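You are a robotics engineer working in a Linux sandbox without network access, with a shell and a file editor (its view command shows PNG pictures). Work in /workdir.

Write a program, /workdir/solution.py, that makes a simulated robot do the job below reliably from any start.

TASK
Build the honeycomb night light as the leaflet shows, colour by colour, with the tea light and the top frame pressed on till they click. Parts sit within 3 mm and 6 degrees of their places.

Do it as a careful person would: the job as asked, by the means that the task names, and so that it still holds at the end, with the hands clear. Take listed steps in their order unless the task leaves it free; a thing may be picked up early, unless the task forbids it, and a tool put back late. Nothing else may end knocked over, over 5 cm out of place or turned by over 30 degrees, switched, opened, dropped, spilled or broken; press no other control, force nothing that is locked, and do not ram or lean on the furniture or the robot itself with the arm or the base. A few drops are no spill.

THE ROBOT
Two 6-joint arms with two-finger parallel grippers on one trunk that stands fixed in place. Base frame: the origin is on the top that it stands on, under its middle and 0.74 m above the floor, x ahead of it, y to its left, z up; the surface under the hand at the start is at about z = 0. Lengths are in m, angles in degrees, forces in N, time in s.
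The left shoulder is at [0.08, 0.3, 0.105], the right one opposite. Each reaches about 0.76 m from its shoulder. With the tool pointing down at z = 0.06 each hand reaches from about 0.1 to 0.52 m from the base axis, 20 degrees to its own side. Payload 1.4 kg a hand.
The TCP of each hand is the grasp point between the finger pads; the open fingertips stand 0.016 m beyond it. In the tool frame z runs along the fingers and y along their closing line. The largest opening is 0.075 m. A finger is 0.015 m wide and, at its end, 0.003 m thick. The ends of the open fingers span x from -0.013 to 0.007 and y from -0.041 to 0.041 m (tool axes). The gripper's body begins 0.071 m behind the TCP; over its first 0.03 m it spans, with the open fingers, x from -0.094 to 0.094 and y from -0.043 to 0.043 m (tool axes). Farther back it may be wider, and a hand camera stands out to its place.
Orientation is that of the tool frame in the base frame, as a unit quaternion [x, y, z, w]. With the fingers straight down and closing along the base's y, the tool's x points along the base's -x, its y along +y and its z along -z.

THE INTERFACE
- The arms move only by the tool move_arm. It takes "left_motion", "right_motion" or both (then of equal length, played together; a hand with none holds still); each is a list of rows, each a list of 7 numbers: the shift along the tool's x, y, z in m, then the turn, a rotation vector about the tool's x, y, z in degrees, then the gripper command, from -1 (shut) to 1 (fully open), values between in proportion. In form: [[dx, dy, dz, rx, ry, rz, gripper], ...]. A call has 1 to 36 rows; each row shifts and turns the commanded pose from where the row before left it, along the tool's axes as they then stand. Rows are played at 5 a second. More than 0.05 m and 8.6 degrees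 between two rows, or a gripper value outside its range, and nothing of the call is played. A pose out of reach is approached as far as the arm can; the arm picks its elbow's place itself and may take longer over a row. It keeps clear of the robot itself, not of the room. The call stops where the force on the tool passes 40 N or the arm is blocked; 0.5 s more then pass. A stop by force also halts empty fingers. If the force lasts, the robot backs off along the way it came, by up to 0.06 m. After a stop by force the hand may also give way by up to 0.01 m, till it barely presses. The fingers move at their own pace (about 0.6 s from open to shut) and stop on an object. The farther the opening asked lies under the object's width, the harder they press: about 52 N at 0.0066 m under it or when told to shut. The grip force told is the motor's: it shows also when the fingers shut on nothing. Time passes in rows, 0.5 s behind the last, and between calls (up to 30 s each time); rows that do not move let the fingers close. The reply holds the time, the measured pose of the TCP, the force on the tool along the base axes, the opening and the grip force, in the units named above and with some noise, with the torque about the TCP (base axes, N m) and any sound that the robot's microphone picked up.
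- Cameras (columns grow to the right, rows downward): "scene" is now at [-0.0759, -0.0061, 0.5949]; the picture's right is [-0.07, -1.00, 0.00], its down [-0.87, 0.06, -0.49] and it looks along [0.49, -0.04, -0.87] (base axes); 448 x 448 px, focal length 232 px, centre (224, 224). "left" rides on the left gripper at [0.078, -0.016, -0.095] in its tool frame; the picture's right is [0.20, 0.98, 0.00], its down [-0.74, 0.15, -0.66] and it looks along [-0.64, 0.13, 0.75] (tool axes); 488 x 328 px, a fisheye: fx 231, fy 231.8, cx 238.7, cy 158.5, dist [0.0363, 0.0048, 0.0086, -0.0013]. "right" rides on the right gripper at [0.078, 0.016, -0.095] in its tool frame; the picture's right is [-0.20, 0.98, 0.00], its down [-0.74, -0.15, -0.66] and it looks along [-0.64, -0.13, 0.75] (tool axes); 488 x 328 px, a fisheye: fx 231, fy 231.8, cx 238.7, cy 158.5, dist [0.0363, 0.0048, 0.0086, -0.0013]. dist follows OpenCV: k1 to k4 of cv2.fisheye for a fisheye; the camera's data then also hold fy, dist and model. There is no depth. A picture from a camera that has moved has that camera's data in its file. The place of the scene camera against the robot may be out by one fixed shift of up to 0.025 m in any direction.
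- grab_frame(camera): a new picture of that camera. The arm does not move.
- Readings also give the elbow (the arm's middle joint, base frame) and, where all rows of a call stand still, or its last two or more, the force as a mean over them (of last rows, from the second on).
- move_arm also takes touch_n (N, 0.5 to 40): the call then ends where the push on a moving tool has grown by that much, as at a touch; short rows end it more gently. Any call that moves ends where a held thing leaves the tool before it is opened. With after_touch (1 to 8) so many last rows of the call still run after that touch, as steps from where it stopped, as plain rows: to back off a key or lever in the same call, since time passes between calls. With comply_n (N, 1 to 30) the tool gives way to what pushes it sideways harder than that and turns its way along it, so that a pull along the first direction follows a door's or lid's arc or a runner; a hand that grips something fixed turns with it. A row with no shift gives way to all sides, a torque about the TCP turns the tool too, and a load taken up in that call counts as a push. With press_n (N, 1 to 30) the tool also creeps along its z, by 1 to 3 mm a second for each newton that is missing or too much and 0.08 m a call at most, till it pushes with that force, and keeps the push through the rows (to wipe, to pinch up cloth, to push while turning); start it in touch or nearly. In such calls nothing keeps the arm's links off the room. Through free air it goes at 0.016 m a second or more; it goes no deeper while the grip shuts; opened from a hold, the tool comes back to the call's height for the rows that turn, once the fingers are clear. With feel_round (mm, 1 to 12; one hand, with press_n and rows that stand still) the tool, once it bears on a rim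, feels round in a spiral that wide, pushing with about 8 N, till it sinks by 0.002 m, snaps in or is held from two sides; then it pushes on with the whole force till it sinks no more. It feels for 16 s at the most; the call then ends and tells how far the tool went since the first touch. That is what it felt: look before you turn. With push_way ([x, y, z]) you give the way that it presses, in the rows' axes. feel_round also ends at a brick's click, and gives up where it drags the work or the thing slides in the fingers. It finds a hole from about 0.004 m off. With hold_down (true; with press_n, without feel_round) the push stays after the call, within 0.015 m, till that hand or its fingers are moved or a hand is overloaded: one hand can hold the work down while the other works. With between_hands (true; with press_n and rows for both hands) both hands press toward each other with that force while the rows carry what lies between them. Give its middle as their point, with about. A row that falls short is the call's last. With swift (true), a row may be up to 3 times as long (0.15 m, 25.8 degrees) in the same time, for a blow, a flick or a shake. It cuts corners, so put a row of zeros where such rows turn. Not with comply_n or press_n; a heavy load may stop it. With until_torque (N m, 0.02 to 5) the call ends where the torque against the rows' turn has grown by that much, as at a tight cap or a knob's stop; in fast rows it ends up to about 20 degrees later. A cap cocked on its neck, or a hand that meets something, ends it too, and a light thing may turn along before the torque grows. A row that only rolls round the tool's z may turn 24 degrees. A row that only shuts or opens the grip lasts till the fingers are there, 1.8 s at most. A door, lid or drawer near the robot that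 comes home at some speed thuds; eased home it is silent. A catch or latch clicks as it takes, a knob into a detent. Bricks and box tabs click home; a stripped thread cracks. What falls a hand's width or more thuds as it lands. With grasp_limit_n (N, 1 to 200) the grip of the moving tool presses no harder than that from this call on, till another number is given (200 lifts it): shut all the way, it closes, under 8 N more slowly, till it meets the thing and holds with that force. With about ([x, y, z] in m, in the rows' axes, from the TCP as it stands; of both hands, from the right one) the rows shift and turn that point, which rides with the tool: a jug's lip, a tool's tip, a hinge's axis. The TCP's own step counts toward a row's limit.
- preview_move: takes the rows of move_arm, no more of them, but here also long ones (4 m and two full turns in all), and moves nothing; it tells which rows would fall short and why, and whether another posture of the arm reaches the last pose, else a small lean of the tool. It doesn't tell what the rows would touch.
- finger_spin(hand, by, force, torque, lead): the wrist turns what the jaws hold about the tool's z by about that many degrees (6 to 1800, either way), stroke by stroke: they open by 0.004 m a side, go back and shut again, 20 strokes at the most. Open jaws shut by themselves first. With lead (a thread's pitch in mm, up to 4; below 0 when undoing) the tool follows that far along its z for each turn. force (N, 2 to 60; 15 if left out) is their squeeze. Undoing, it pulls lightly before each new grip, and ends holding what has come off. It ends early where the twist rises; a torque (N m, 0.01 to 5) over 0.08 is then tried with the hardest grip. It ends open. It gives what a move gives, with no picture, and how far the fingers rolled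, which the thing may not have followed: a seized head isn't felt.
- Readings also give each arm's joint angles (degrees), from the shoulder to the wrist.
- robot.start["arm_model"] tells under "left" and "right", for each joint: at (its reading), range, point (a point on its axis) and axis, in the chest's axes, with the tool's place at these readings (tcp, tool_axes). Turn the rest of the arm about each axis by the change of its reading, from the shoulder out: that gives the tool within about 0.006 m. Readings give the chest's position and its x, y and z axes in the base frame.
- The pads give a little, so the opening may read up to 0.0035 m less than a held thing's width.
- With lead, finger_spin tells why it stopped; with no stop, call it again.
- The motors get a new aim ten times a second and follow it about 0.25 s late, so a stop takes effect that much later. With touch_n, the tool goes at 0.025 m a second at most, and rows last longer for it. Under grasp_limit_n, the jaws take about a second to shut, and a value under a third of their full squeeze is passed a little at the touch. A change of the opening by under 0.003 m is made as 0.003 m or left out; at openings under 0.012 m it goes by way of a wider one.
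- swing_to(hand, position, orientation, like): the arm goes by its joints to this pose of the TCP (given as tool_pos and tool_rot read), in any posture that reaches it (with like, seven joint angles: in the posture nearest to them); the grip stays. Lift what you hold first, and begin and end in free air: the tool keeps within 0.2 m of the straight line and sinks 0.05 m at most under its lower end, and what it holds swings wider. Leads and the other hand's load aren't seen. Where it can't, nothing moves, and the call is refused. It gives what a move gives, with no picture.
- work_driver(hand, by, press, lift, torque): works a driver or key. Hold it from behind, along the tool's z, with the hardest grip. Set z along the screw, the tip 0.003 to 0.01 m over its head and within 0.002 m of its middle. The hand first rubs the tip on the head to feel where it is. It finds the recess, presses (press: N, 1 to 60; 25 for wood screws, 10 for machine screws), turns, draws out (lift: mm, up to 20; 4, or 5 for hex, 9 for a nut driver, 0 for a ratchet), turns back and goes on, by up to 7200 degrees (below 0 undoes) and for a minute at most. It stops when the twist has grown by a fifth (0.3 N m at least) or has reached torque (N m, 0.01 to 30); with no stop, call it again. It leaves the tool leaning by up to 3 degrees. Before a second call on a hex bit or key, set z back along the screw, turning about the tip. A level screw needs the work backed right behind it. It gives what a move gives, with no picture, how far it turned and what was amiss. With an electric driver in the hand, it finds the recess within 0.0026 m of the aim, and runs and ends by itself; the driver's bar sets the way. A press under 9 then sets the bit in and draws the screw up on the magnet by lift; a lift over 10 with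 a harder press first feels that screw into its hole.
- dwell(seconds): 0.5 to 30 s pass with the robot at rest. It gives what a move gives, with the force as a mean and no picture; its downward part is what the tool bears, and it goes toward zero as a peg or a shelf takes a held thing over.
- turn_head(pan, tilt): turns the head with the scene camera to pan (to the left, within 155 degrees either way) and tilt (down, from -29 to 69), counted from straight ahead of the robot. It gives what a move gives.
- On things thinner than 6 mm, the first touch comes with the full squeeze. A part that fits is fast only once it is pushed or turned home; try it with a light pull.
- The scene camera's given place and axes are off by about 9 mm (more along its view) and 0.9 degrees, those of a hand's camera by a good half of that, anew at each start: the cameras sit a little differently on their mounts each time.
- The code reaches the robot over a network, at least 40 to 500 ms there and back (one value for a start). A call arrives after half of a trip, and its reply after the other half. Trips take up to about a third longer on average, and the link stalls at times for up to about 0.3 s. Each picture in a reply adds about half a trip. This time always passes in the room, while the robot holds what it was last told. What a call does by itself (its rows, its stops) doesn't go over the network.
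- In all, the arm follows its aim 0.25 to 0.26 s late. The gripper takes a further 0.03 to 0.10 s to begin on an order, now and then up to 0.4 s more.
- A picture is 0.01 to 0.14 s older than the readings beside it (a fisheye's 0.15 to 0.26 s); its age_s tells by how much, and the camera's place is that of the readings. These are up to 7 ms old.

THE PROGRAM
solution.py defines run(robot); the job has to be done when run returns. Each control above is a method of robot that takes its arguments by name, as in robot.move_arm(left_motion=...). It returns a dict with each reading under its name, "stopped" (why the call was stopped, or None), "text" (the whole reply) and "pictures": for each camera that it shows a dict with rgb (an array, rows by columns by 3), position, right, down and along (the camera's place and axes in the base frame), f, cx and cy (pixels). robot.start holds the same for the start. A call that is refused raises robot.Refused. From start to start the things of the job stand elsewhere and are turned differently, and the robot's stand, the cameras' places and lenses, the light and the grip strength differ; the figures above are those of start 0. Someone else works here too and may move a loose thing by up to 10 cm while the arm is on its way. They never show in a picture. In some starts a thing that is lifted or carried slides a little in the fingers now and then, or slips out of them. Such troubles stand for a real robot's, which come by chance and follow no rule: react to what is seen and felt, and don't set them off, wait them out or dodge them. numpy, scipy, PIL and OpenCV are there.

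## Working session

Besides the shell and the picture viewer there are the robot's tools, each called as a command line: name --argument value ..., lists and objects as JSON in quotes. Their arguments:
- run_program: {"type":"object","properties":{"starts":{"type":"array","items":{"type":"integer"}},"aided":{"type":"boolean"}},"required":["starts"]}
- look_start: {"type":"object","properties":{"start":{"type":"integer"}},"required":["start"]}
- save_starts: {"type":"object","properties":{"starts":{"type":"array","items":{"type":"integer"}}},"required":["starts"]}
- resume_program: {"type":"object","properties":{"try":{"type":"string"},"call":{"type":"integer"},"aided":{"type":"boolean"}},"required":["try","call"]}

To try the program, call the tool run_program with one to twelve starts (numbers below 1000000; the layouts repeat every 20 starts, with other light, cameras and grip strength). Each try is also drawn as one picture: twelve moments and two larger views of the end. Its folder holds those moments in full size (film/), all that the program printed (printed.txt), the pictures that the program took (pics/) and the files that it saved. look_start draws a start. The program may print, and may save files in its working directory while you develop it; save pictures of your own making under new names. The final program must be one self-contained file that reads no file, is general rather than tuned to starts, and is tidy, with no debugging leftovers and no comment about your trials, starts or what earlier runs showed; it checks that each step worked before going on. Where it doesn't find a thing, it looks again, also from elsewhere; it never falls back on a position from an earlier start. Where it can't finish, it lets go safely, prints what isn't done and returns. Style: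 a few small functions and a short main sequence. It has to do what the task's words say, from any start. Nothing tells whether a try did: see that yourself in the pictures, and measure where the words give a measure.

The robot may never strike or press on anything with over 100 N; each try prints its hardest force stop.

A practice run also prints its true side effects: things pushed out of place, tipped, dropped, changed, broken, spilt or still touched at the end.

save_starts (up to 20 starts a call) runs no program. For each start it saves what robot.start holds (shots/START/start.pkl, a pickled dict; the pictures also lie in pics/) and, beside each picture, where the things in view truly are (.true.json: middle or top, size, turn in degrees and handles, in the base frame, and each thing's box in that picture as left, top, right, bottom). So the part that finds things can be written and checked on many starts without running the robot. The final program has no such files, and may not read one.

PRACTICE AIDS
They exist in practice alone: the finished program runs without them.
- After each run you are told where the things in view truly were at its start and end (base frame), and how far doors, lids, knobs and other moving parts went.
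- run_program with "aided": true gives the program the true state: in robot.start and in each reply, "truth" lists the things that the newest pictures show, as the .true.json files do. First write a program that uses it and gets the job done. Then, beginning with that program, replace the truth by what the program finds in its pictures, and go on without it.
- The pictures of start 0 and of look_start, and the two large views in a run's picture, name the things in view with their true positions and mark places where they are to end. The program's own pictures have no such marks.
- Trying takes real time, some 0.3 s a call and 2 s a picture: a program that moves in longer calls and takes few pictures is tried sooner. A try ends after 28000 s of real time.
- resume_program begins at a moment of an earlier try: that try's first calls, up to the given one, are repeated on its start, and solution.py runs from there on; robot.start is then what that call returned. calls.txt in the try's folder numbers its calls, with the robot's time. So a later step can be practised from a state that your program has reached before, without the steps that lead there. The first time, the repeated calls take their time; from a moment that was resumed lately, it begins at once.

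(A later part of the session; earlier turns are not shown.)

```bash
cd /workdir && cat mk.sh && wc -l src/*.py dev/hooks.py && cat src/a_geometry.py && cat src/b_vision.py
```

```text
#!/bin/bash
# mk.sh [final]
cd /workdir; cat src/[a-z]_*.py > solution.py; cp solution.py dev/sol.py
[ "$1" = final ] || cat dev/devtail.py >> solution.py
python3 -m py_compile solution.py
  209 src/a_geometry.py
  268 src/b_vision.py
  246 src/c_arm.py
  369 src/d_job.py
   64 dev/hooks.py
 1156 total
"""Builds the honeycomb night light: tea light, blue, green, yellow and red bars, top frame.

Lengths are in mm, angles in degrees. Poses are 4 x 4 matrices in the frame of the craft
board (z = 0 on its top), whose printed grid tells a hand camera where it truly is.
"""
import itertools
import time

import cv2
import numpy as np
from numpy.linalg import inv, norm
from scipy.ndimage import gaussian_filter1d
from scipy.optimize import least_squares, linear_sum_assignment
from scipy.spatial import ConvexHull
from scipy.spatial.transform import Rotation

BOARD_TOP = 19.0
GRID = 20.0
PLATE_RADIUS, PLATE_TOP = 71.6, 8.0
RING_TOP = 12.0
DOWEL_CIRCLE, DOWEL_RADIUS, DOWEL_TOP = 55.0, 2.5, 63.0
BAR_HALF, BAR_RADIUS, BAR_HEIGHT = 29.5, 8.0, 10.0
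LIGHT_RADIUS, LIGHT_HEIGHT, FLAME_TOP = 18.5, 19.0, 38.0
RAIL_TOP, BLOCK_TOP = 7.0, 8.0
CLEAR_HEIGHT = 90.0
LAYERS = ("blue", "green", "yellow", "red")


class Trouble(Exception):
    """A step did not work; it may be tried again."""


# ---------------------------------------------------------------- poses

def poses(twists):
    twists = np.array(twists, float).reshape(-1, 6)
    out = np.tile(np.eye(4), (len(twists), 1, 1))
    out[:, :3, :3] = Rotation.from_rotvec(twists[:, 3:], degrees=True).as_matrix()
    out[:, :3, 3] = twists[:, :3]
    return out


def pose(x=0, y=0, z=0, rx=0, ry=0, rz=0):
    return poses([x, y, z, rx, ry, rz])[0]


def twist(m):
    return np.r_[m[:3, 3], Rotation.from_matrix(m[:3, :3]).as_rotvec(degrees=True)]


def moved(m, points):
    return np.asarray(points) @ np.swapaxes(m[..., :3, :3], -1, -2) + m[..., None, :3, 3]


def heading(m):
    return np.degrees(np.arctan2(-m[0, 1], m[1, 1]))


def apart(a, b):
    return norm(a[:2, 3] - b[:2, 3])


def at_height(m, z):
    return pose(z=z - m[2, 3]) @ m


def unit(vectors):
    return vectors / np.maximum(norm(vectors, axis=-1, keepdims=True), 1e-9)


def lattice(reach, step):
    """All offsets within +-reach, about one step apart along each axis."""
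    axes = [np.linspace(-r, r, 2 * int(np.ceil(r / s)) + 1) for r, s in zip(reach, step)]
    return np.array(list(itertools.product(*axes)))


def linearise(errors, count):
    """The errors, and their slopes against small changes of count unknowns."""
    now = errors(np.zeros(count))
    return now, np.array([errors(probe) - now for probe in 0.01 * np.eye(count)]).T / 0.01


def newton_step(errors, count):
    now, slopes = linearise(errors, count)
    return np.linalg.lstsq(slopes, -now, rcond=None)[0]


def hexagon_side(k, z=0):
    return pose(rz=60 * k) @ pose(DOWEL_CIRCLE * np.sqrt(0.75), 0, z, rz=90)


# ---------------------------------------------------------------- shapes of the parts

def circle(radius, count, start=0, sweep=360):
    angles = np.radians(start + (np.arange(count) + 0.5) * sweep / count)
    return radius * np.c_[np.cos(angles), np.sin(angles), np.zeros(count)]


class Shape:
    """Convex solids, and points on the edges that a picture shows of them."""

    def __init__(self, period=360):
        self.period, self.radius = period, 0
        self.corners, self.planes = [], []
        self.edges = np.zeros((0, 8))

    def add_solid(self, corners):
        self.radius = max(self.radius, norm(corners[:, :2], axis=1).max())
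        self.corners.append(corners)
        self.planes.append(np.unique(ConvexHull(corners).equations.round(5), axis=0))

    def add_edges(self, points, tangents, wall=0, bulge=0):
        """wall: height to the twin edge; bulge: radius of the cylinder whose flank it is."""
        extra = np.tile([wall, bulge], (len(points), 1))
        self.edges = np.vstack([self.edges, np.c_[points, unit(tangents), extra]])

    def add_rim(self, points, wall=0):
        self.add_edges(points, np.roll(points, -1, 0) - np.roll(points, 1, 0), wall)

    def add_prism(self, outline, height, corners=None):
        corners = outline if corners is None else corners
        self.add_solid(np.vstack([corners, corners + [0, 0, height]]))
        self.add_rim(outline + [0, 0, height], -height)
        self.add_rim(outline, height)

    def add_flanks(self, foot, radius, height):
        axis = foot + np.outer(np.arange(3, height - 3, 3), [0, 0, 1])
        for bulge in (radius, -radius):
            self.add_edges(axis, np.tile([0.0, 0, 1], (len(axis), 1)), bulge=bulge)

    def add_link(self, place, height, holes=True):
        flank = np.linspace([-BAR_HALF, -BAR_RADIUS, 0], [BAR_HALF, -BAR_RADIUS, 0], 19)[1:-1]
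        half = np.vstack([flank, circle(BAR_RADIUS, 9, -90, 180) + [BAR_HALF, 0, 0]])
        self.add_prism(moved(place, np.vstack([half, -half])), height)
        for x in (-DOWEL_CIRCLE / 2, DOWEL_CIRCLE / 2) if holes else ():
            self.add_rim(moved(place, circle(DOWEL_RADIUS, 14) + [x, 0, height]))

    def add_shape(self, other, place):
        for corners in other.corners:
            self.add_solid(moved(place, corners))
        points, tangents, extra = np.split(other.edges, [3, 6], axis=1)
        self.edges = np.vstack([self.edges, np.c_[moved(place, points), tangents @ place[:3, :3].T, extra]])

    def hides(self, eye, points):
        """Which points lie behind a solid as seen from the eye (both in the shape's frame)."""
        hidden = np.zeros(len(points), bool)
        for planes in self.planes:
            rate = (points - eye) @ planes[:, :3].T + 1e-12
            cut = -(planes[:, :3] @ eye + planes[:, 3] + 0.15) / rate
            enter = np.where(rate < 0, cut, 0).max(1)
            hidden |= enter < np.where(rate > 0, cut, 1).min(1).clip(max=1)
        return hidden


def plate_shape():
    shape = Shape(60)
    corners = circle(PLATE_RADIUS, 6)
    sides = [np.linspace(a, b, 24)[1:-1] for a, b in zip(corners, np.roll(corners, -1, 0))]
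    shape.add_solid(np.vstack([corners, corners + [0, 0, PLATE_TOP]]))
    shape.add_rim(np.vstack(sides) + [0, 0, PLATE_TOP])
    for foot in circle(DOWEL_CIRCLE, 6) + [0, 0, PLATE_TOP]:
        ring = circle(DOWEL_RADIUS, 8) + foot
        shape.add_solid(np.vstack([ring, ring + [0, 0, DOWEL_TOP - PLATE_TOP]]))
        shape.add_flanks(foot, DOWEL_RADIUS, DOWEL_TOP - PLATE_TOP)
    return shape


def bar_shape():
    shape = Shape(180)
    shape.add_link(pose(), BAR_HEIGHT)
    return shape


def frame_shape():
    shape = Shape(120)
    for k in range(6):
        upper = k % 2 == 0
        shape.add_link(hexagon_side(k, upper * BAR_HEIGHT / 2), BAR_HEIGHT / 2, upper)
    return shape


def light_shape():
    shape = Shape(1)
    bevel = np.array([0, 0, 0.7])
    shape.add_prism(circle(LIGHT_RADIUS, 48) + bevel, LIGHT_HEIGHT - bevel[2], circle(LIGHT_RADIUS, 16) + bevel)
    shape.add_flanks(np.zeros(3), LIGHT_RADIUS, LIGHT_HEIGHT)
    shape.add_solid(np.vstack([circle(5, 6) + [0, 0, LIGHT_HEIGHT], circle(3, 6) + [0, 0, FLAME_TOP]]))
    return shape


def finger_shape(gap):
    """The fingers in the hand's frame: origin between the tips, z up, x away from the camera."""
    shape = Shape()
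    sections = [np.array([[x, y + gap / 2, z] for x in (-7.5, back) for y in (-0.3, thickness)])
                for z, back, thickness in ((-0.5, 8, 3.5), (30, 22, 10), (62, 75, 27), (90, 94, 27))]
    for side, k in itertools.product((1, -1), range(3)):
        shape.add_solid(np.vstack(sections[k:k + 2]) * [1, side, 1])
    return shape


SHAPES = dict.fromkeys(LAYERS, bar_shape())
SHAPES.update(plate=plate_shape(), frame=frame_shape(), light=light_shape())


class Part:
    def __init__(self, kind, place, shape=None):
        self.kind, self.pose, self.shape = kind, place, shape or SHAPES[kind]


# ---------------------------------------------------------------- pictures

# hue from, hue to, saturation from, saturation to; the board counts as neutral grey
COLOURS = {"blue": (195, 240, 0.4, 1), "green": (95, 155, 0.3, 1), "yellow": (41, 80, 0.42, 1),
           "red": (-20, 16, 0.4, 1), "frame": (18, 38, 0.46, 1), "plate": (0, 360, 0, 0.55),
           "light": (0, 360, 0, 0.45)}
GAMMA = 1.8
# How freely a fit may shift and turn a part along its own axes.
RESTING = (10, 10, 0.02, 0.02, 0.02, 10)
GRIPPED = (0.05, 0.05, 0.05, 0.1, 0.1, 0.2)
LOOSE = (5, 5, 5, 2, 8, 5)


def sample(image, uv, how=cv2.INTER_LINEAR):
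    uv = np.clip(uv, -50, 2000).astype(np.float32)
    if uv.ndim == 2:
        return sample(image, uv[None], how)[0]
    return cv2.remap(image, uv[..., 0], uv[..., 1], how, borderMode=cv2.BORDER_REPLICATE)


class View:
    """One picture, the camera's pose and its lens."""

    def __init__(self, picture, camera):
        self.camera = camera
        self.rgb = picture["rgb"].astype(np.float32)
        self.focal = np.array([picture["f"], picture.get("fy", picture["f"])])
        self.centre = np.array([picture["cx"], picture["cy"]])
        self.angles = np.linspace(0, 1.5, 1500)
        self.radii = np.tan(self.angles)
        if "dist" in picture:
            self.radii = self.angles * np.polyval([*picture["dist"][::-1], 1], self.angles ** 2)
        smooth = cv2.GaussianBlur(self.rgb, (0, 0), 0.9)
        value = smooth.max(2)
        board = np.median(smooth[(value < 115) & (value > 30) & (smooth.min(2) > value / 2)], 0)
        self.hsv = cv2.cvtColor(smooth / board, cv2.COLOR_RGB2HSV)
        du, dv = (cv2.Sobel(smooth, -1, *order, scale=1 / 8) for order in ((1, 0), (0, 1)))
        self.slopes = np.dstack([(du * du).sum(2), 2 * (du * dv).sum(2), (dv * dv).sum(2)])

    def project(self, points):
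        p = (points - self.camera[:3, 3]) @ self.camera[:3, :3]
        off_axis = np.maximum(np.hypot(p[..., 0], p[..., 1]), 1e-9)
        radius = np.interp(np.arctan2(off_axis, p[..., 2]), self.angles, self.radii)
        return p[..., :2] * (radius / off_axis)[..., None] * self.focal + self.centre

    def rays(self, uv):
        flat = (uv - self.centre) / self.focal
        angle = np.interp(norm(flat, axis=1), self.radii, self.angles)
        return np.c_[unit(flat) * np.sin(angle)[:, None], np.cos(angle)] @ self.camera[:3, :3].T

    def covers(self, uv):
        size = np.array(self.rgb.shape[1::-1])
        return ((uv > 3) & (uv < size - 4)).all(-1) & (norm(uv - self.centre, axis=-1) < 250)

    def outline(self, place, points, tangents):
        """Pixels of edge points, and the edges' normals there."""
        uv = self.project(moved(place, points))
        along = unit(self.project(moved(place, points + 0.1 * tangents)) - uv)
        return uv, along[..., ::-1] * [-1, 1]

    def colour_mask(self, kind):
        hue_from, hue_to, pale, strong = COLOURS[kind]
        hue, saturation, value = cv2.split(self.hsv)
        lit = value > np.maximum(0.55 * cv2.dilate(value, np.ones((5, 5))), 0.5 if pale else 1.4)
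        return (((hue - hue_from) % 360 <= hue_to - hue_from) & (saturation >= pale)
                & (saturation <= strong) & lit).astype(np.float32)

    def uncovered(self, parts):
        """Mask of the pixels that none of these parts covers."""
        mask = np.ones(self.rgb.shape[:2], np.uint8)
        for part in parts:
            for corners in part.shape.corners:
                uv = self.project(moved(part.pose, corners)).round().astype(np.int32)
                cv2.fillConvexPoly(mask, cv2.convexHull(uv), 0)
        return mask

    def visible_edges(self, part, blockers):
        eye = moved(inv(part.pose), self.camera[:3, 3])[0]
        points, tangents, wall, bulge = np.split(part.shape.edges, [3, 6, 7], axis=1)
        points = points + bulge * unit(np.cross(tangents, eye - points))
        uv, normals = self.outline(part.pose, points, tangents)
        twins = points + wall * [0, 0, 1]
        spacing = abs(((self.project(moved(part.pose, twins)) - uv) * normals).sum(1))
        keep = self.covers(uv) & ((spacing > 2.5) | (wall[:, 0] == 0) | part.shape.hides(eye, twins))
        for other in {part, *blockers}:
            change = inv(other.pose) @ part.pose
            keep[keep] = ~other.shape.hides(moved(change, eye)[0], moved(change, points[keep]))
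        return points[keep], tangents[keep]

    def crossings(self, uv, normals, window, lines):
        """Offset along each normal to the best colour step (or light line), and its weight."""
        steps = np.arange(-window - 4, window + 4.1, 0.5)
        across = uv[:, None] + steps[:, None] * normals[:, None]
        along = normals[:, None, ::-1] * [1, -1]
        shifts = range(-3, 4) if lines else (-0.7, 0, 0.7)
        profile = np.mean([sample(self.rgb, across + s * along, cv2.INTER_CUBIC) for s in shifts], 0)
        if lines:
            answer = -2 * gaussian_filter1d(profile.mean(2), 2.2, 1, order=2, truncate=6)
        else:
            level = profile.clip(1).mean(1, keepdims=True)
            linear = level * (profile.clip(1) / level) ** GAMMA / GAMMA
            answer = norm(gaussian_filter1d(linear, 1.4, 1, order=1), axis=2) / 5 - 0.3
        best = np.where(abs(steps) <= window, answer, -np.inf).argmax(1)
        before, top, after = (answer[np.arange(len(uv)), best + k] for k in (-1, 0, 1))
        fine = np.clip((after - before) / np.maximum(2 * top - before - after, 1e-9), -1, 1) / 4
        return steps[best] + fine, np.clip(top, 0, 1) * (top >= np.maximum(before, after))

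    def snap(self, place, points, tangents, spread, lines=False, prior=None):
        """Pulls edge points onto the picture. Gives the pose and which points agree with it."""
        prior = place if prior is None else prior
        probes = poses(np.vstack([np.zeros(6), 0.01 * np.eye(6)]))
        for window in (3, 2, 1.5, 1.5):
            uv, normals = self.outline(place, points, tangents)
            offset, weight = self.crossings(uv, normals, window, lines)
            for _ in range(3):
                miss = ((self.project(moved(place @ probes, points)) - uv) * normals).sum(2) - offset
                slope = (miss[1:] - miss[0]) / 0.01
                trust = weight * (window / 3 / ((window / 3) ** 2 + miss[0] ** 2)) ** 2
                pull = slope @ (trust * miss[0]) + twist(inv(prior) @ place) / np.square(spread)
                stiffness = (slope * trust) @ slope.T + np.diag(1 / np.square(spread))
                place = place @ pose(*-np.linalg.solve(stiffness, pull))
        return place, (weight > 0.1) & (abs(miss[0]) < 0.7)

    def best_of(self, places, points, tangents):
        """The pose that lays the edge points on the strongest colour steps."""
        pick = slice(None, None, len(points) // 100 + 1)
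        scores = []
        for batch in np.array_split(places, len(places) // 1000 + 1):
            uv, n = self.outline(batch, points[pick], tangents[pick])
            square = (sample(self.slopes, uv) * (n[..., [0, 0, 1]] * n[..., [0, 1, 1]])).sum(2)
            scores.append((np.tanh(np.sqrt(square.clip(0)) / 25) * self.covers(uv)).sum(1))
        return places[np.concatenate(scores).argmax()]

    def fit(self, part, blockers, spread, reach=None):
        """Measures a part near its pose. Gives the pose and the share of edges that agree."""
        trial = Part(part.kind, part.pose, part.shape)
        blockers = [other for other in blockers if other is not part]
        edges = self.visible_edges(trial, blockers)
        if reach is not None and len(edges[0]) >= 20:
            size = norm(edges[0], axis=1).max()
            steps = [1.5] * 3 + [np.degrees(2 / size)] * 3
            trial.pose = self.best_of(part.pose @ poses(lattice(reach, steps)), *edges)
            edges = self.visible_edges(trial, blockers)
        if len(edges[0]) < 20:
            return part.pose, 0.0
        place, agree = self.snap(trial.pose, *edges, spread, prior=part.pose)
        return place, agree.mean()


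def bare_board(view, blockers):
    """Mask of the dark, even pixels that no finger or part is known to cover."""
    value = cv2.GaussianBlur(view.rgb.max(2), (0, 0), 1.5)
    even = cv2.morphologyEx(value, cv2.MORPH_GRADIENT, np.ones((7, 7))) < 16
    return (even & (view.hsv[..., 2] < 1.5) & (view.hsv[..., 1] < 0.3)) * view.uncovered(blockers)


def search_grid(view, mask, reach):
    """Tries heights and turns of the camera till the light lines repeat at the grid's pitch."""
    grey = view.rgb.mean(2)
    lines = (cv2.GaussianBlur(grey, (0, 0), 1) - cv2.GaussianBlur(grey, (0, 0), 2.2)) * mask
    v, u = np.unravel_index(np.argsort(-lines, axis=None)[:mask.sum() // 16:2], lines.shape)
    rays = view.rays(np.c_[u, v])
    rays = rays[rays[:, 2] < -0.45].astype(np.float32)
    best = (0, view.camera)
    for turn in poses(lattice([0, 0, 0, *reach[1:]], [1, 1, 1, 1.2, 1.2, 1.5])):
        turned = rays @ turn[:3, :3].T.astype(np.float32)
        heights = view.camera[2, 3] + lattice(reach[:1], [4])
        phase = (2 * np.pi / GRID * heights[..., None]).astype(np.float32) * turned[:, :2] / turned[:, 2:]
        waves = np.cos(phase).sum(1) + 1j * np.sin(phase).sum(1)
        k = abs(waves).prod(1).argmax()
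        if abs(waves[k]).prod() > best[0]:
            shift = np.angle(waves[k]) / (2 * np.pi) * GRID - view.camera[:2, 3]
            camera = turn @ view.camera
            camera[:3, 3] = [*view.camera[:2, 3] + shift - GRID * np.round(shift / GRID), *heights[k]]
            best = (abs(waves[k]).prod(), camera)
    view.camera = best[1]


def snap_grid(view, mask):
    """Refines the camera's pose on the grid lines and tells whether they agree with it."""
    origin = pose(*GRID * np.round(view.camera[:2, 3] / GRID))
    line = lattice([12 * GRID, 12 * GRID, 0], [GRID, 5, 1]) + [0, 2.5, 0]
    points = np.vstack([line, line[:, [1, 0, 2]]])
    tangents = np.repeat([[0.0, 1, 0], [1, 0, 0]], len(line), axis=0)
    uv = view.project(moved(origin, points))
    keep = view.covers(uv) & (sample(mask, uv, cv2.INTER_NEAREST) > 0)
    keep &= norm(points, axis=1) < min(12 * GRID, 2 * view.camera[2, 3])
    if keep.sum() < 60:
        return False
    place, agree = view.snap(origin, points[keep], tangents[keep], [10, 10, 10, 3, 3, 3], lines=True)
    view.camera = origin @ inv(place) @ view.camera
    return agree.mean() > 0.6


def locate_camera(view, blockers, first):
    mask = bare_board(view, blockers)
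    guess = view.camera
    for reach in [(20, 9, 9, 20)] if first else [(0, 0, 0, 0), (4, 1.2, 1.2, 1.5), (12, 4, 4, 4)]:
        search_grid(view, mask, reach)
        if snap_grid(view, mask) and (not first or snap_grid(view, mask)):
            return True
        view.camera = guess
    return False


def footprint(shape, turn, cell):
    """A filter that gives 1 where a mask shows just the shape from above, with a clear margin."""
    half = int(shape.radius / cell) + 8
    inside = np.zeros((2 * half + 1,) * 2, np.uint8)
    for corners in shape.corners:
        uv = (moved(pose(rz=turn), corners)[:, 1::-1] / cell + half).round().astype(np.int32)
        cv2.fillConvexPoly(inside, cv2.convexHull(uv), 1)
    margin = cv2.dilate(inside, np.ones((11, 11))) - cv2.dilate(inside, np.ones((5, 5)))
    return (inside / inside.sum() - 1.5 * margin / margin.sum()).astype(np.float32)


def spot(view, kind, around, reach, built=(), least=0.45):
    """Rough poses of things with this kind's colour and outline, the likeliest first."""
    shape, cell = SHAPES[kind], 2.0
    foot, top = {"plate": (0, PLATE_TOP), "light": (0, 12)}.get(kind, (RAIL_TOP, RAIL_TOP + 8))
    x, y = np.mgrid[-reach[0]:reach[0]:cell, -reach[1]:reach[1]:cell] + around[:2, 3, None, None]
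    uv = view.project(np.dstack([x, y, np.full_like(x, top)]))
    mask = sample(view.colour_mask(kind) * view.uncovered(built), uv)
    turns = np.arange(-shape.period / 2, shape.period / 2, 6)
    scores = np.array([cv2.filter2D(mask, -1, footprint(shape, turn, cell),
                                    borderType=cv2.BORDER_REPLICATE) for turn in turns])
    scores *= view.covers(uv)
    found = []
    while scores.max() > least and len(found) < 5:
        k, i, j = np.unravel_index(scores.argmax(), scores.shape)
        found.append(Part(kind, pose(x[i, j], y[i, j], foot, rz=turns[k])))
        found[-1].score = scores.max()
        scores[:, np.hypot(x - x[i, j], y - y[i, j]) < 1.3 * shape.radius] = 0
    return found


def measure(view, part, blockers):
    """Fits a roughly known part in each way it may lie. Tells whether it is there."""
    eye, results = view.camera[:3, 3], []
    feet = {"plate": [0], "light": [0], "frame": [BLOCK_TOP, 0]}.get(part.kind, [RAIL_TOP, 0])
    for foot, turn in itertools.product(feet, (0, 60) if part.kind == "frame" else (0,)):
        along = (part.pose[:3, 3] - eye) * (foot - part.pose[2, 3]) / (part.pose[2, 3] - eye[2])
        trial = Part(part.kind, pose(*along) @ part.pose @ pose(rz=turn))
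        results.append(view.fit(trial, blockers, RESTING, (9, 9, 0, 0, 0, min(8, part.shape.period - 1))))
    place, share = max(results, key=lambda result: result[1])
    if share > 0.55:
        part.pose = place
    part.shares = [int(100 * r[1]) for r in results]
    return share > 0.55


def fingertips(view, gap):
    """Pixels of the two dark fingertips before a light background; the view is in the hand's frame."""
    zoom, found = 4, []
    for side in (1, -1):
        corner = view.project(np.array([0, side * gap / 2, 0])).astype(int) - 38
        window = view.rgb[corner[1]:corner[1] + 86, corner[0]:corner[0] + 76].mean(2)
        window = cv2.resize(cv2.GaussianBlur(window, (0, 0), 0.7), None, fx=zoom, fy=zoom)
        dark = (window < np.percentile(window, 2) + 40).astype(np.uint8)
        labels = cv2.connectedComponents(dark)[1]
        v, u = np.nonzero(labels == labels[-1, window[-1].argmin()])
        tip = v < v.min() + 4 * zoom
        if v.min() == 0 or np.ptp(u[tip]) > 14 * zoom:
            return None
        found.append(corner + (np.array([u[tip].mean(), v[tip].mean()]) + 0.5) / zoom - 0.5)
    return np.array(found)
```

```bash
cd /workdir && cat src/c_arm.py
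```

```text
# ---------------------------------------------------------------- arms

TCP = pose(z=16, ry=180)
LOWEST = np.array([-145, -85, 18, -85, 5, -115])
HIGHEST = np.array([170, 115, 172, 85.5, 175, 115])
FRICTION = np.array([0.48, 1.27, 1.0, 0.95, 0.78, 0.85])
SAG = np.array([0, 0.1, 0.35, 0, 0, 0])
STIFFNESS = np.array([80, 80, 80, 20, 20, 20])
SHOULDER = np.eye(6)[1]
# How far off may be: the board's pose, the six joint readings, the camera's pose on the hand.
DOUBT = np.array([20, 20, 1.5, 0.1, 0.1, 5] + [3] * 6 + [2, 2, 2, 0.8, 0.8, 0.8])


def forward(side, q):
    return (pose(60, 300 * side, 105, rz=-side * q[0]) @ pose(20, ry=q[1]) @ pose(z=264, ry=q[2] - 90)
            @ pose(245, 0, 60, ry=q[3] - 90) @ pose(z=-74, rx=side * (q[4] - 90))
            @ pose(rz=side * q[5]) @ pose(-44, 0, -182.3))


def inverse(side, hand):
    wrist = (hand @ [44, 0, 182.3, 1])[:3] - [60, 300 * side, 105]
    swing = np.degrees(np.arctan2(wrist[1], wrist[0]))
    turn = Rotation.from_matrix((pose(rz=-swing) @ hand)[:3, :3])
    pitch, roll, spin = turn.as_euler("YXZ", degrees=True)
    out = np.hypot(*wrist[:2]) - 20 + 74 * np.sin(np.radians(pitch))
    up = wrist[2] + 74 * np.cos(np.radians(pitch))
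    upper, fore = 264, np.hypot(245, 60)
    bend = np.arccos(np.clip((out ** 2 + up ** 2 - upper ** 2 - fore ** 2) / (2 * upper * fore), -1, 1))
    shoulder = np.degrees(np.arctan2(out, up) - np.arctan2(fore * np.sin(bend), upper + fore * np.cos(bend)))
    elbow = np.degrees(bend + np.arctan2(60, 245))
    return np.array([-side * swing, shoulder, elbow, pitch + 180 - shoulder - elbow, 90 + side * roll, side * spin])


def reach(q, point=(0, 0, 0)):
    """How far a point of the hand is from the arm's upright axis."""
    return norm(moved(forward(1, q), point)[0, :2] - [60, 300])


def load(q):
    """How much the shoulder bends (degrees) and its friction grows (share) with the reach."""
    return SHOULDER * (reach(q) / 330 - 1)


def friction(q):
    return FRICTION * (1 + load(q))


def leeway(q):
    """Degrees left before a joint is at its end or the camera meets the arm's foot."""
    return min((q - LOWEST).min(), (HIGHEST - q).min(), reach(q, (-78, 0, 111)) - 97)


def camera_pose(picture):
    axes = Rotation.from_matrix(np.array([picture[k] for k in ("right", "down", "along")]).T)
    return pose(*1000 * np.array(picture["position"]), *axes.as_rotvec(degrees=True))


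class Arm:
    """One arm, with what its camera has taught about the errors of its readings."""

    def __init__(self, robot, name):
        self.robot, self.name, self.side = robot, name, 1 if name == "left" else -1
        self.board, self.cell = pose(z=BOARD_TOP), pose()
        self.errors, self.knowledge, self.slack = np.zeros(18), np.diag(DOUBT ** -2), np.zeros(6)
        self.kick = 1.3 * FRICTION
        self.opening = 75.0
        self.held, self.grip = None, pose()
        self.read(robot.start)
        self.command, self.in_step = forward(self.side, self.q), True
        self.mount = inv(self.command) @ camera_pose(robot.start["pictures"][name])

    def read(self, reply):
        q = np.delete(reply[self.name + "_joint angles"], 2)
        tcp = 1000 * np.array(reply[self.name + "_tool_pos"])
        self.q = q + newton_step(lambda dq: np.r_[(forward(self.side, q + dq) @ TCP)[:3, 3] - tcp, 2 * dq], 6)
        self.gap = 1000 * reply[self.name + "_finger_gap"]
        self.reply = reply

    def hand_at(self, q, change=0):
        board, offsets, mount = np.split(self.errors + change, 3)
        true = q + offsets + self.slack + load(q)
        return inv(self.board @ pose(*board) @ self.cell) @ forward(self.side, true) @ pose(*mount)

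    def joints(self, hand):
        board, offsets, mount = np.split(self.errors, 3)
        q = inverse(self.side, self.board @ pose(*board) @ self.cell @ hand @ inv(pose(*mount))) - offsets - self.slack
        return q - load(q)

    @property
    def hand(self):
        return self.hand_at(self.q)

    @property
    def fingers(self):
        return Part("fingers", self.hand, finger_shape(self.gap))

    def outward(self, place):
        """The upright pose at a place that faces away from the shoulder."""
        x, y = place[:2, 3] - (inv(self.board) @ [60, 300 * self.side, 0, 1])[:2]
        return pose(*place[:3, 3], rz=np.degrees(np.arctan2(y, x)))

    def nearest_joints(self, hand):
        """Joints for the pose, with the fingers leaning out or in as far as the reach needs."""
        pivot = self.outward(hand)
        for lean in sorted(range(-40, 60), key=abs):
            q = self.joints(pivot @ pose(ry=-lean) @ inv(pivot) @ hand)
            q[5] = np.clip(q[5], LOWEST[5], HIGHEST[5])
            if leeway(q) >= 0:
                return q
        raise Trouble(f"the {self.name} arm cannot reach that far")

    def play(self, path):
        """Commands one set of joint angles a row, with more rows where a step is too long."""
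        rows, last = [], inverse(self.side, self.command) + SAG
        for start, end in zip([last, *path], path):
            step = twist(inv(forward(self.side, start)) @ forward(self.side, end))
            for q in np.linspace(start, end, int(max(norm(step[:3]) / 44, norm(step[3:]) / 7.5)) + 2)[1:]:
                aim = forward(self.side, q - SAG)
                row = twist(inv(self.command @ TCP) @ aim @ TCP) / [1000, 1000, 1000, 1, 1, 1]
                rows.append([*row.tolist(), float(self.opening / 37.5 - 1)])
                self.command = aim
        for first in range(0, len(rows), 36):
            self.read(self.robot.move_arm(**{self.name + "_motion": rows[first:first + 36]}))
            if self.reply["stopped"] or "out of reach" in self.reply["text"]:
                self.command, self.in_step = forward(self.side, self.q), False
                raise Trouble(f"the {self.name} arm stopped: {self.reply['stopped'] or 'out of reach'}")

    def go(self, *hands, pace=25):
        """Moves in straight lines, each joint's command leading by what its friction holds back."""
        path = [self.q]
        for hand in hands:
            start, end = path[-1], self.nearest_joints(hand)
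            a, b = self.hand_at(start), self.hand_at(end)
            turn = max(norm(twist(inv(a) @ b)[3:]), abs(end - start).max())
            for t in np.linspace(0, 1, int(max(norm(b[:3, 3] - a[:3, 3]) / pace, turn / 5)) + 2)[1:]:
                between = self.hand_at(start + t * (end - start))
                between[:3, 3] = a[:3, 3] + t * (b[:3, 3] - a[:3, 3])
                path.append(self.nearest_joints(between))
        path[-1:] = (path[-2] + 2 * path[-1]) / 3, path[-1], path[-1]
        lead, rows = np.zeros(6), []
        for before, q in zip(path, path[1:]):
            lead = np.clip(lead + 5 * (q - before), -friction(q), friction(q))
            rows.append(q + lead)
        self.play(rows + path[-1:])

    def nudge(self, change):
        """Shifts stuck joints by a fraction of a degree with one short pulse."""
        before, way, change = self.q, np.sign(change), np.clip(change, -1, 1)
        self.play([before + way * self.kick + 1.8 * change, before + change])
        short = way * (change - (self.q - before))
        self.kick = np.clip(self.kick + 0.8 * np.clip(short, -0.3, 0.3), 0.7 * FRICTION, 2.2 * FRICTION)

    def dipped(self, q, height):
        """The joints after the shoulder alone has taken the hand to that height."""
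        return q + SHOULDER * newton_step(lambda turn: self.hand_at(q + SHOULDER * turn)[2:3, 3] - height, 1)

    def dip(self, height):
        """Lowers the hand by the shoulder alone; the other joints stay stuck where they are."""
        for extra in (0.1, 0.4, 0.9):
            if self.hand[2, 3] < height + 1.5:
                break
            start, turn = self.q, (self.dipped(self.q, height) - self.q)[1]
            leads = friction(start)[1] + np.linspace(-0.2, turn + extra, int(3 * turn) + 2)
            self.play([start + SHOULDER * lead for lead in (*leads, leads[-1], turn)])

    def hover(self, goal, height):
        """Goes to where a dip from this height brings the gripped part to the goal."""
        hand = goal @ self.grip
        self.go(self.hand_at(self.dipped(self.nearest_joints(hand), hand[2, 3] + height)), pace=10)

    def steer(self, goal, lever, tolerance):
        """Nudges the wrist till a dip would bring the part to the goal. Tells if it already would."""
        def miss(wrist=(0, 0, 0)):
            landing = self.hand_at(self.dipped(self.q + np.r_[0, 0, 0, wrist], (goal @ self.grip)[2, 3]))
            return twist(inv(goal) @ landing @ inv(self.grip))[[0, 1, 5]] * [1, 1, np.radians(lever)]

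        for count in range(10):
            x, y, turn = abs(miss())
            if np.hypot(x, y + turn) < (0.7 * tolerance if count else tolerance):
                break
            change = newton_step(lambda wrist: np.r_[miss(wrist), 0.1 * wrist], 3)
            effect = abs(change) * [4.5, 3.2, 1.3]
            self.nudge(np.r_[0, 0, 0, change * (effect >= min(effect.max(), 0.4 * tolerance))])
        D("    steer", count, miss())
        return count == 0

    def push(self, start, force):
        """Winds the soft joints up from a pose in touch, so that the hand pushes straight down."""
        levers = np.array([(self.hand_at(start) - self.hand_at(start + probe))[2, 3] for probe in np.eye(6)])
        self.play([start + np.degrees(force * np.degrees(levers / 1000) / STIFFNESS)])

    def open_to(self, opening):
        self.opening = min(opening, 75)
        self.play([self.q] * 2)

    def parking(self, turn=0):
        return inv(self.board) @ pose(340, 520 * self.side, 150, rz=self.side * (40 + turn)) @ pose(ry=-25)

    def park(self):
        """Rises and leaves the board. After a stop, the robot's commanded pose is set anew there."""
        if apart(self.hand, self.parking()) > 50:
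            self.go(at_height(self.hand, max(self.hand[2, 3], CLEAR_HEIGHT + 10)), self.parking(), pace=38)
        if not self.in_step:
            tcp = self.command @ TCP
            self.read(self.robot.swing_to(hand=self.name, position=(tcp[:3, 3] / 1000).tolist(),
                                          orientation=Rotation.from_matrix(tcp[:3, :3]).as_quat().tolist(),
                                          like=self.reply[self.name + "_joint angles"]))
            self.in_step = True

    def picture(self):
        time.sleep(0.3)
        return self.robot.grab_frame(camera=self.name)["pictures"][self.name]

    def look(self):
        """Takes a picture and corrects the hand's pose by the grid in it."""
        view = View(self.picture(), self.hand @ self.mount)
        view.sure = locate_camera(view, [self.fingers], first=not self.errors.any())
        if view.sure:
            self.learn(view.camera @ inv(self.mount))
        return view

    def learn(self, hand):
        """Updates the lasting errors by least squares; the rest is put down to slack in the joints."""
        self.slack = np.zeros(6)
        scatter = [1, 1, 1, 0.25, 0.25, 0.25]
        miss, slopes = linearise(lambda change: twist(inv(self.hand_at(self.q, change)) @ hand) / scatter, 18)
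        self.knowledge = self.knowledge + slopes.T @ slopes
        self.errors = self.errors - np.linalg.solve(self.knowledge, slopes.T @ miss)
        self.slack = self.joints(hand) - self.q

    def find_fingertips(self):
        """Corrects the camera's place on the hand by where it sees the fingertips."""
        for turn in (0, -20, 20, 40):
            self.go(self.parking(turn), pace=38)
            view = View(self.picture(), self.mount)
            seen = fingertips(view, self.gap)
            if seen is not None:
                tips = np.array([[-5, side * (self.gap / 2 + 1), 1] for side in (1, -1)])
                result = least_squares(lambda x: (view.project(tips - x) - seen).ravel(), np.zeros(3))
                D("tips", self.name, result.x, norm(result.fun))
                if norm(result.fun) < 4 and norm(result.x) < 25:
                    self.mount = pose(*result.x) @ self.mount
                    return
        raise Trouble(f"the {self.name} camera does not show its fingertips")
```

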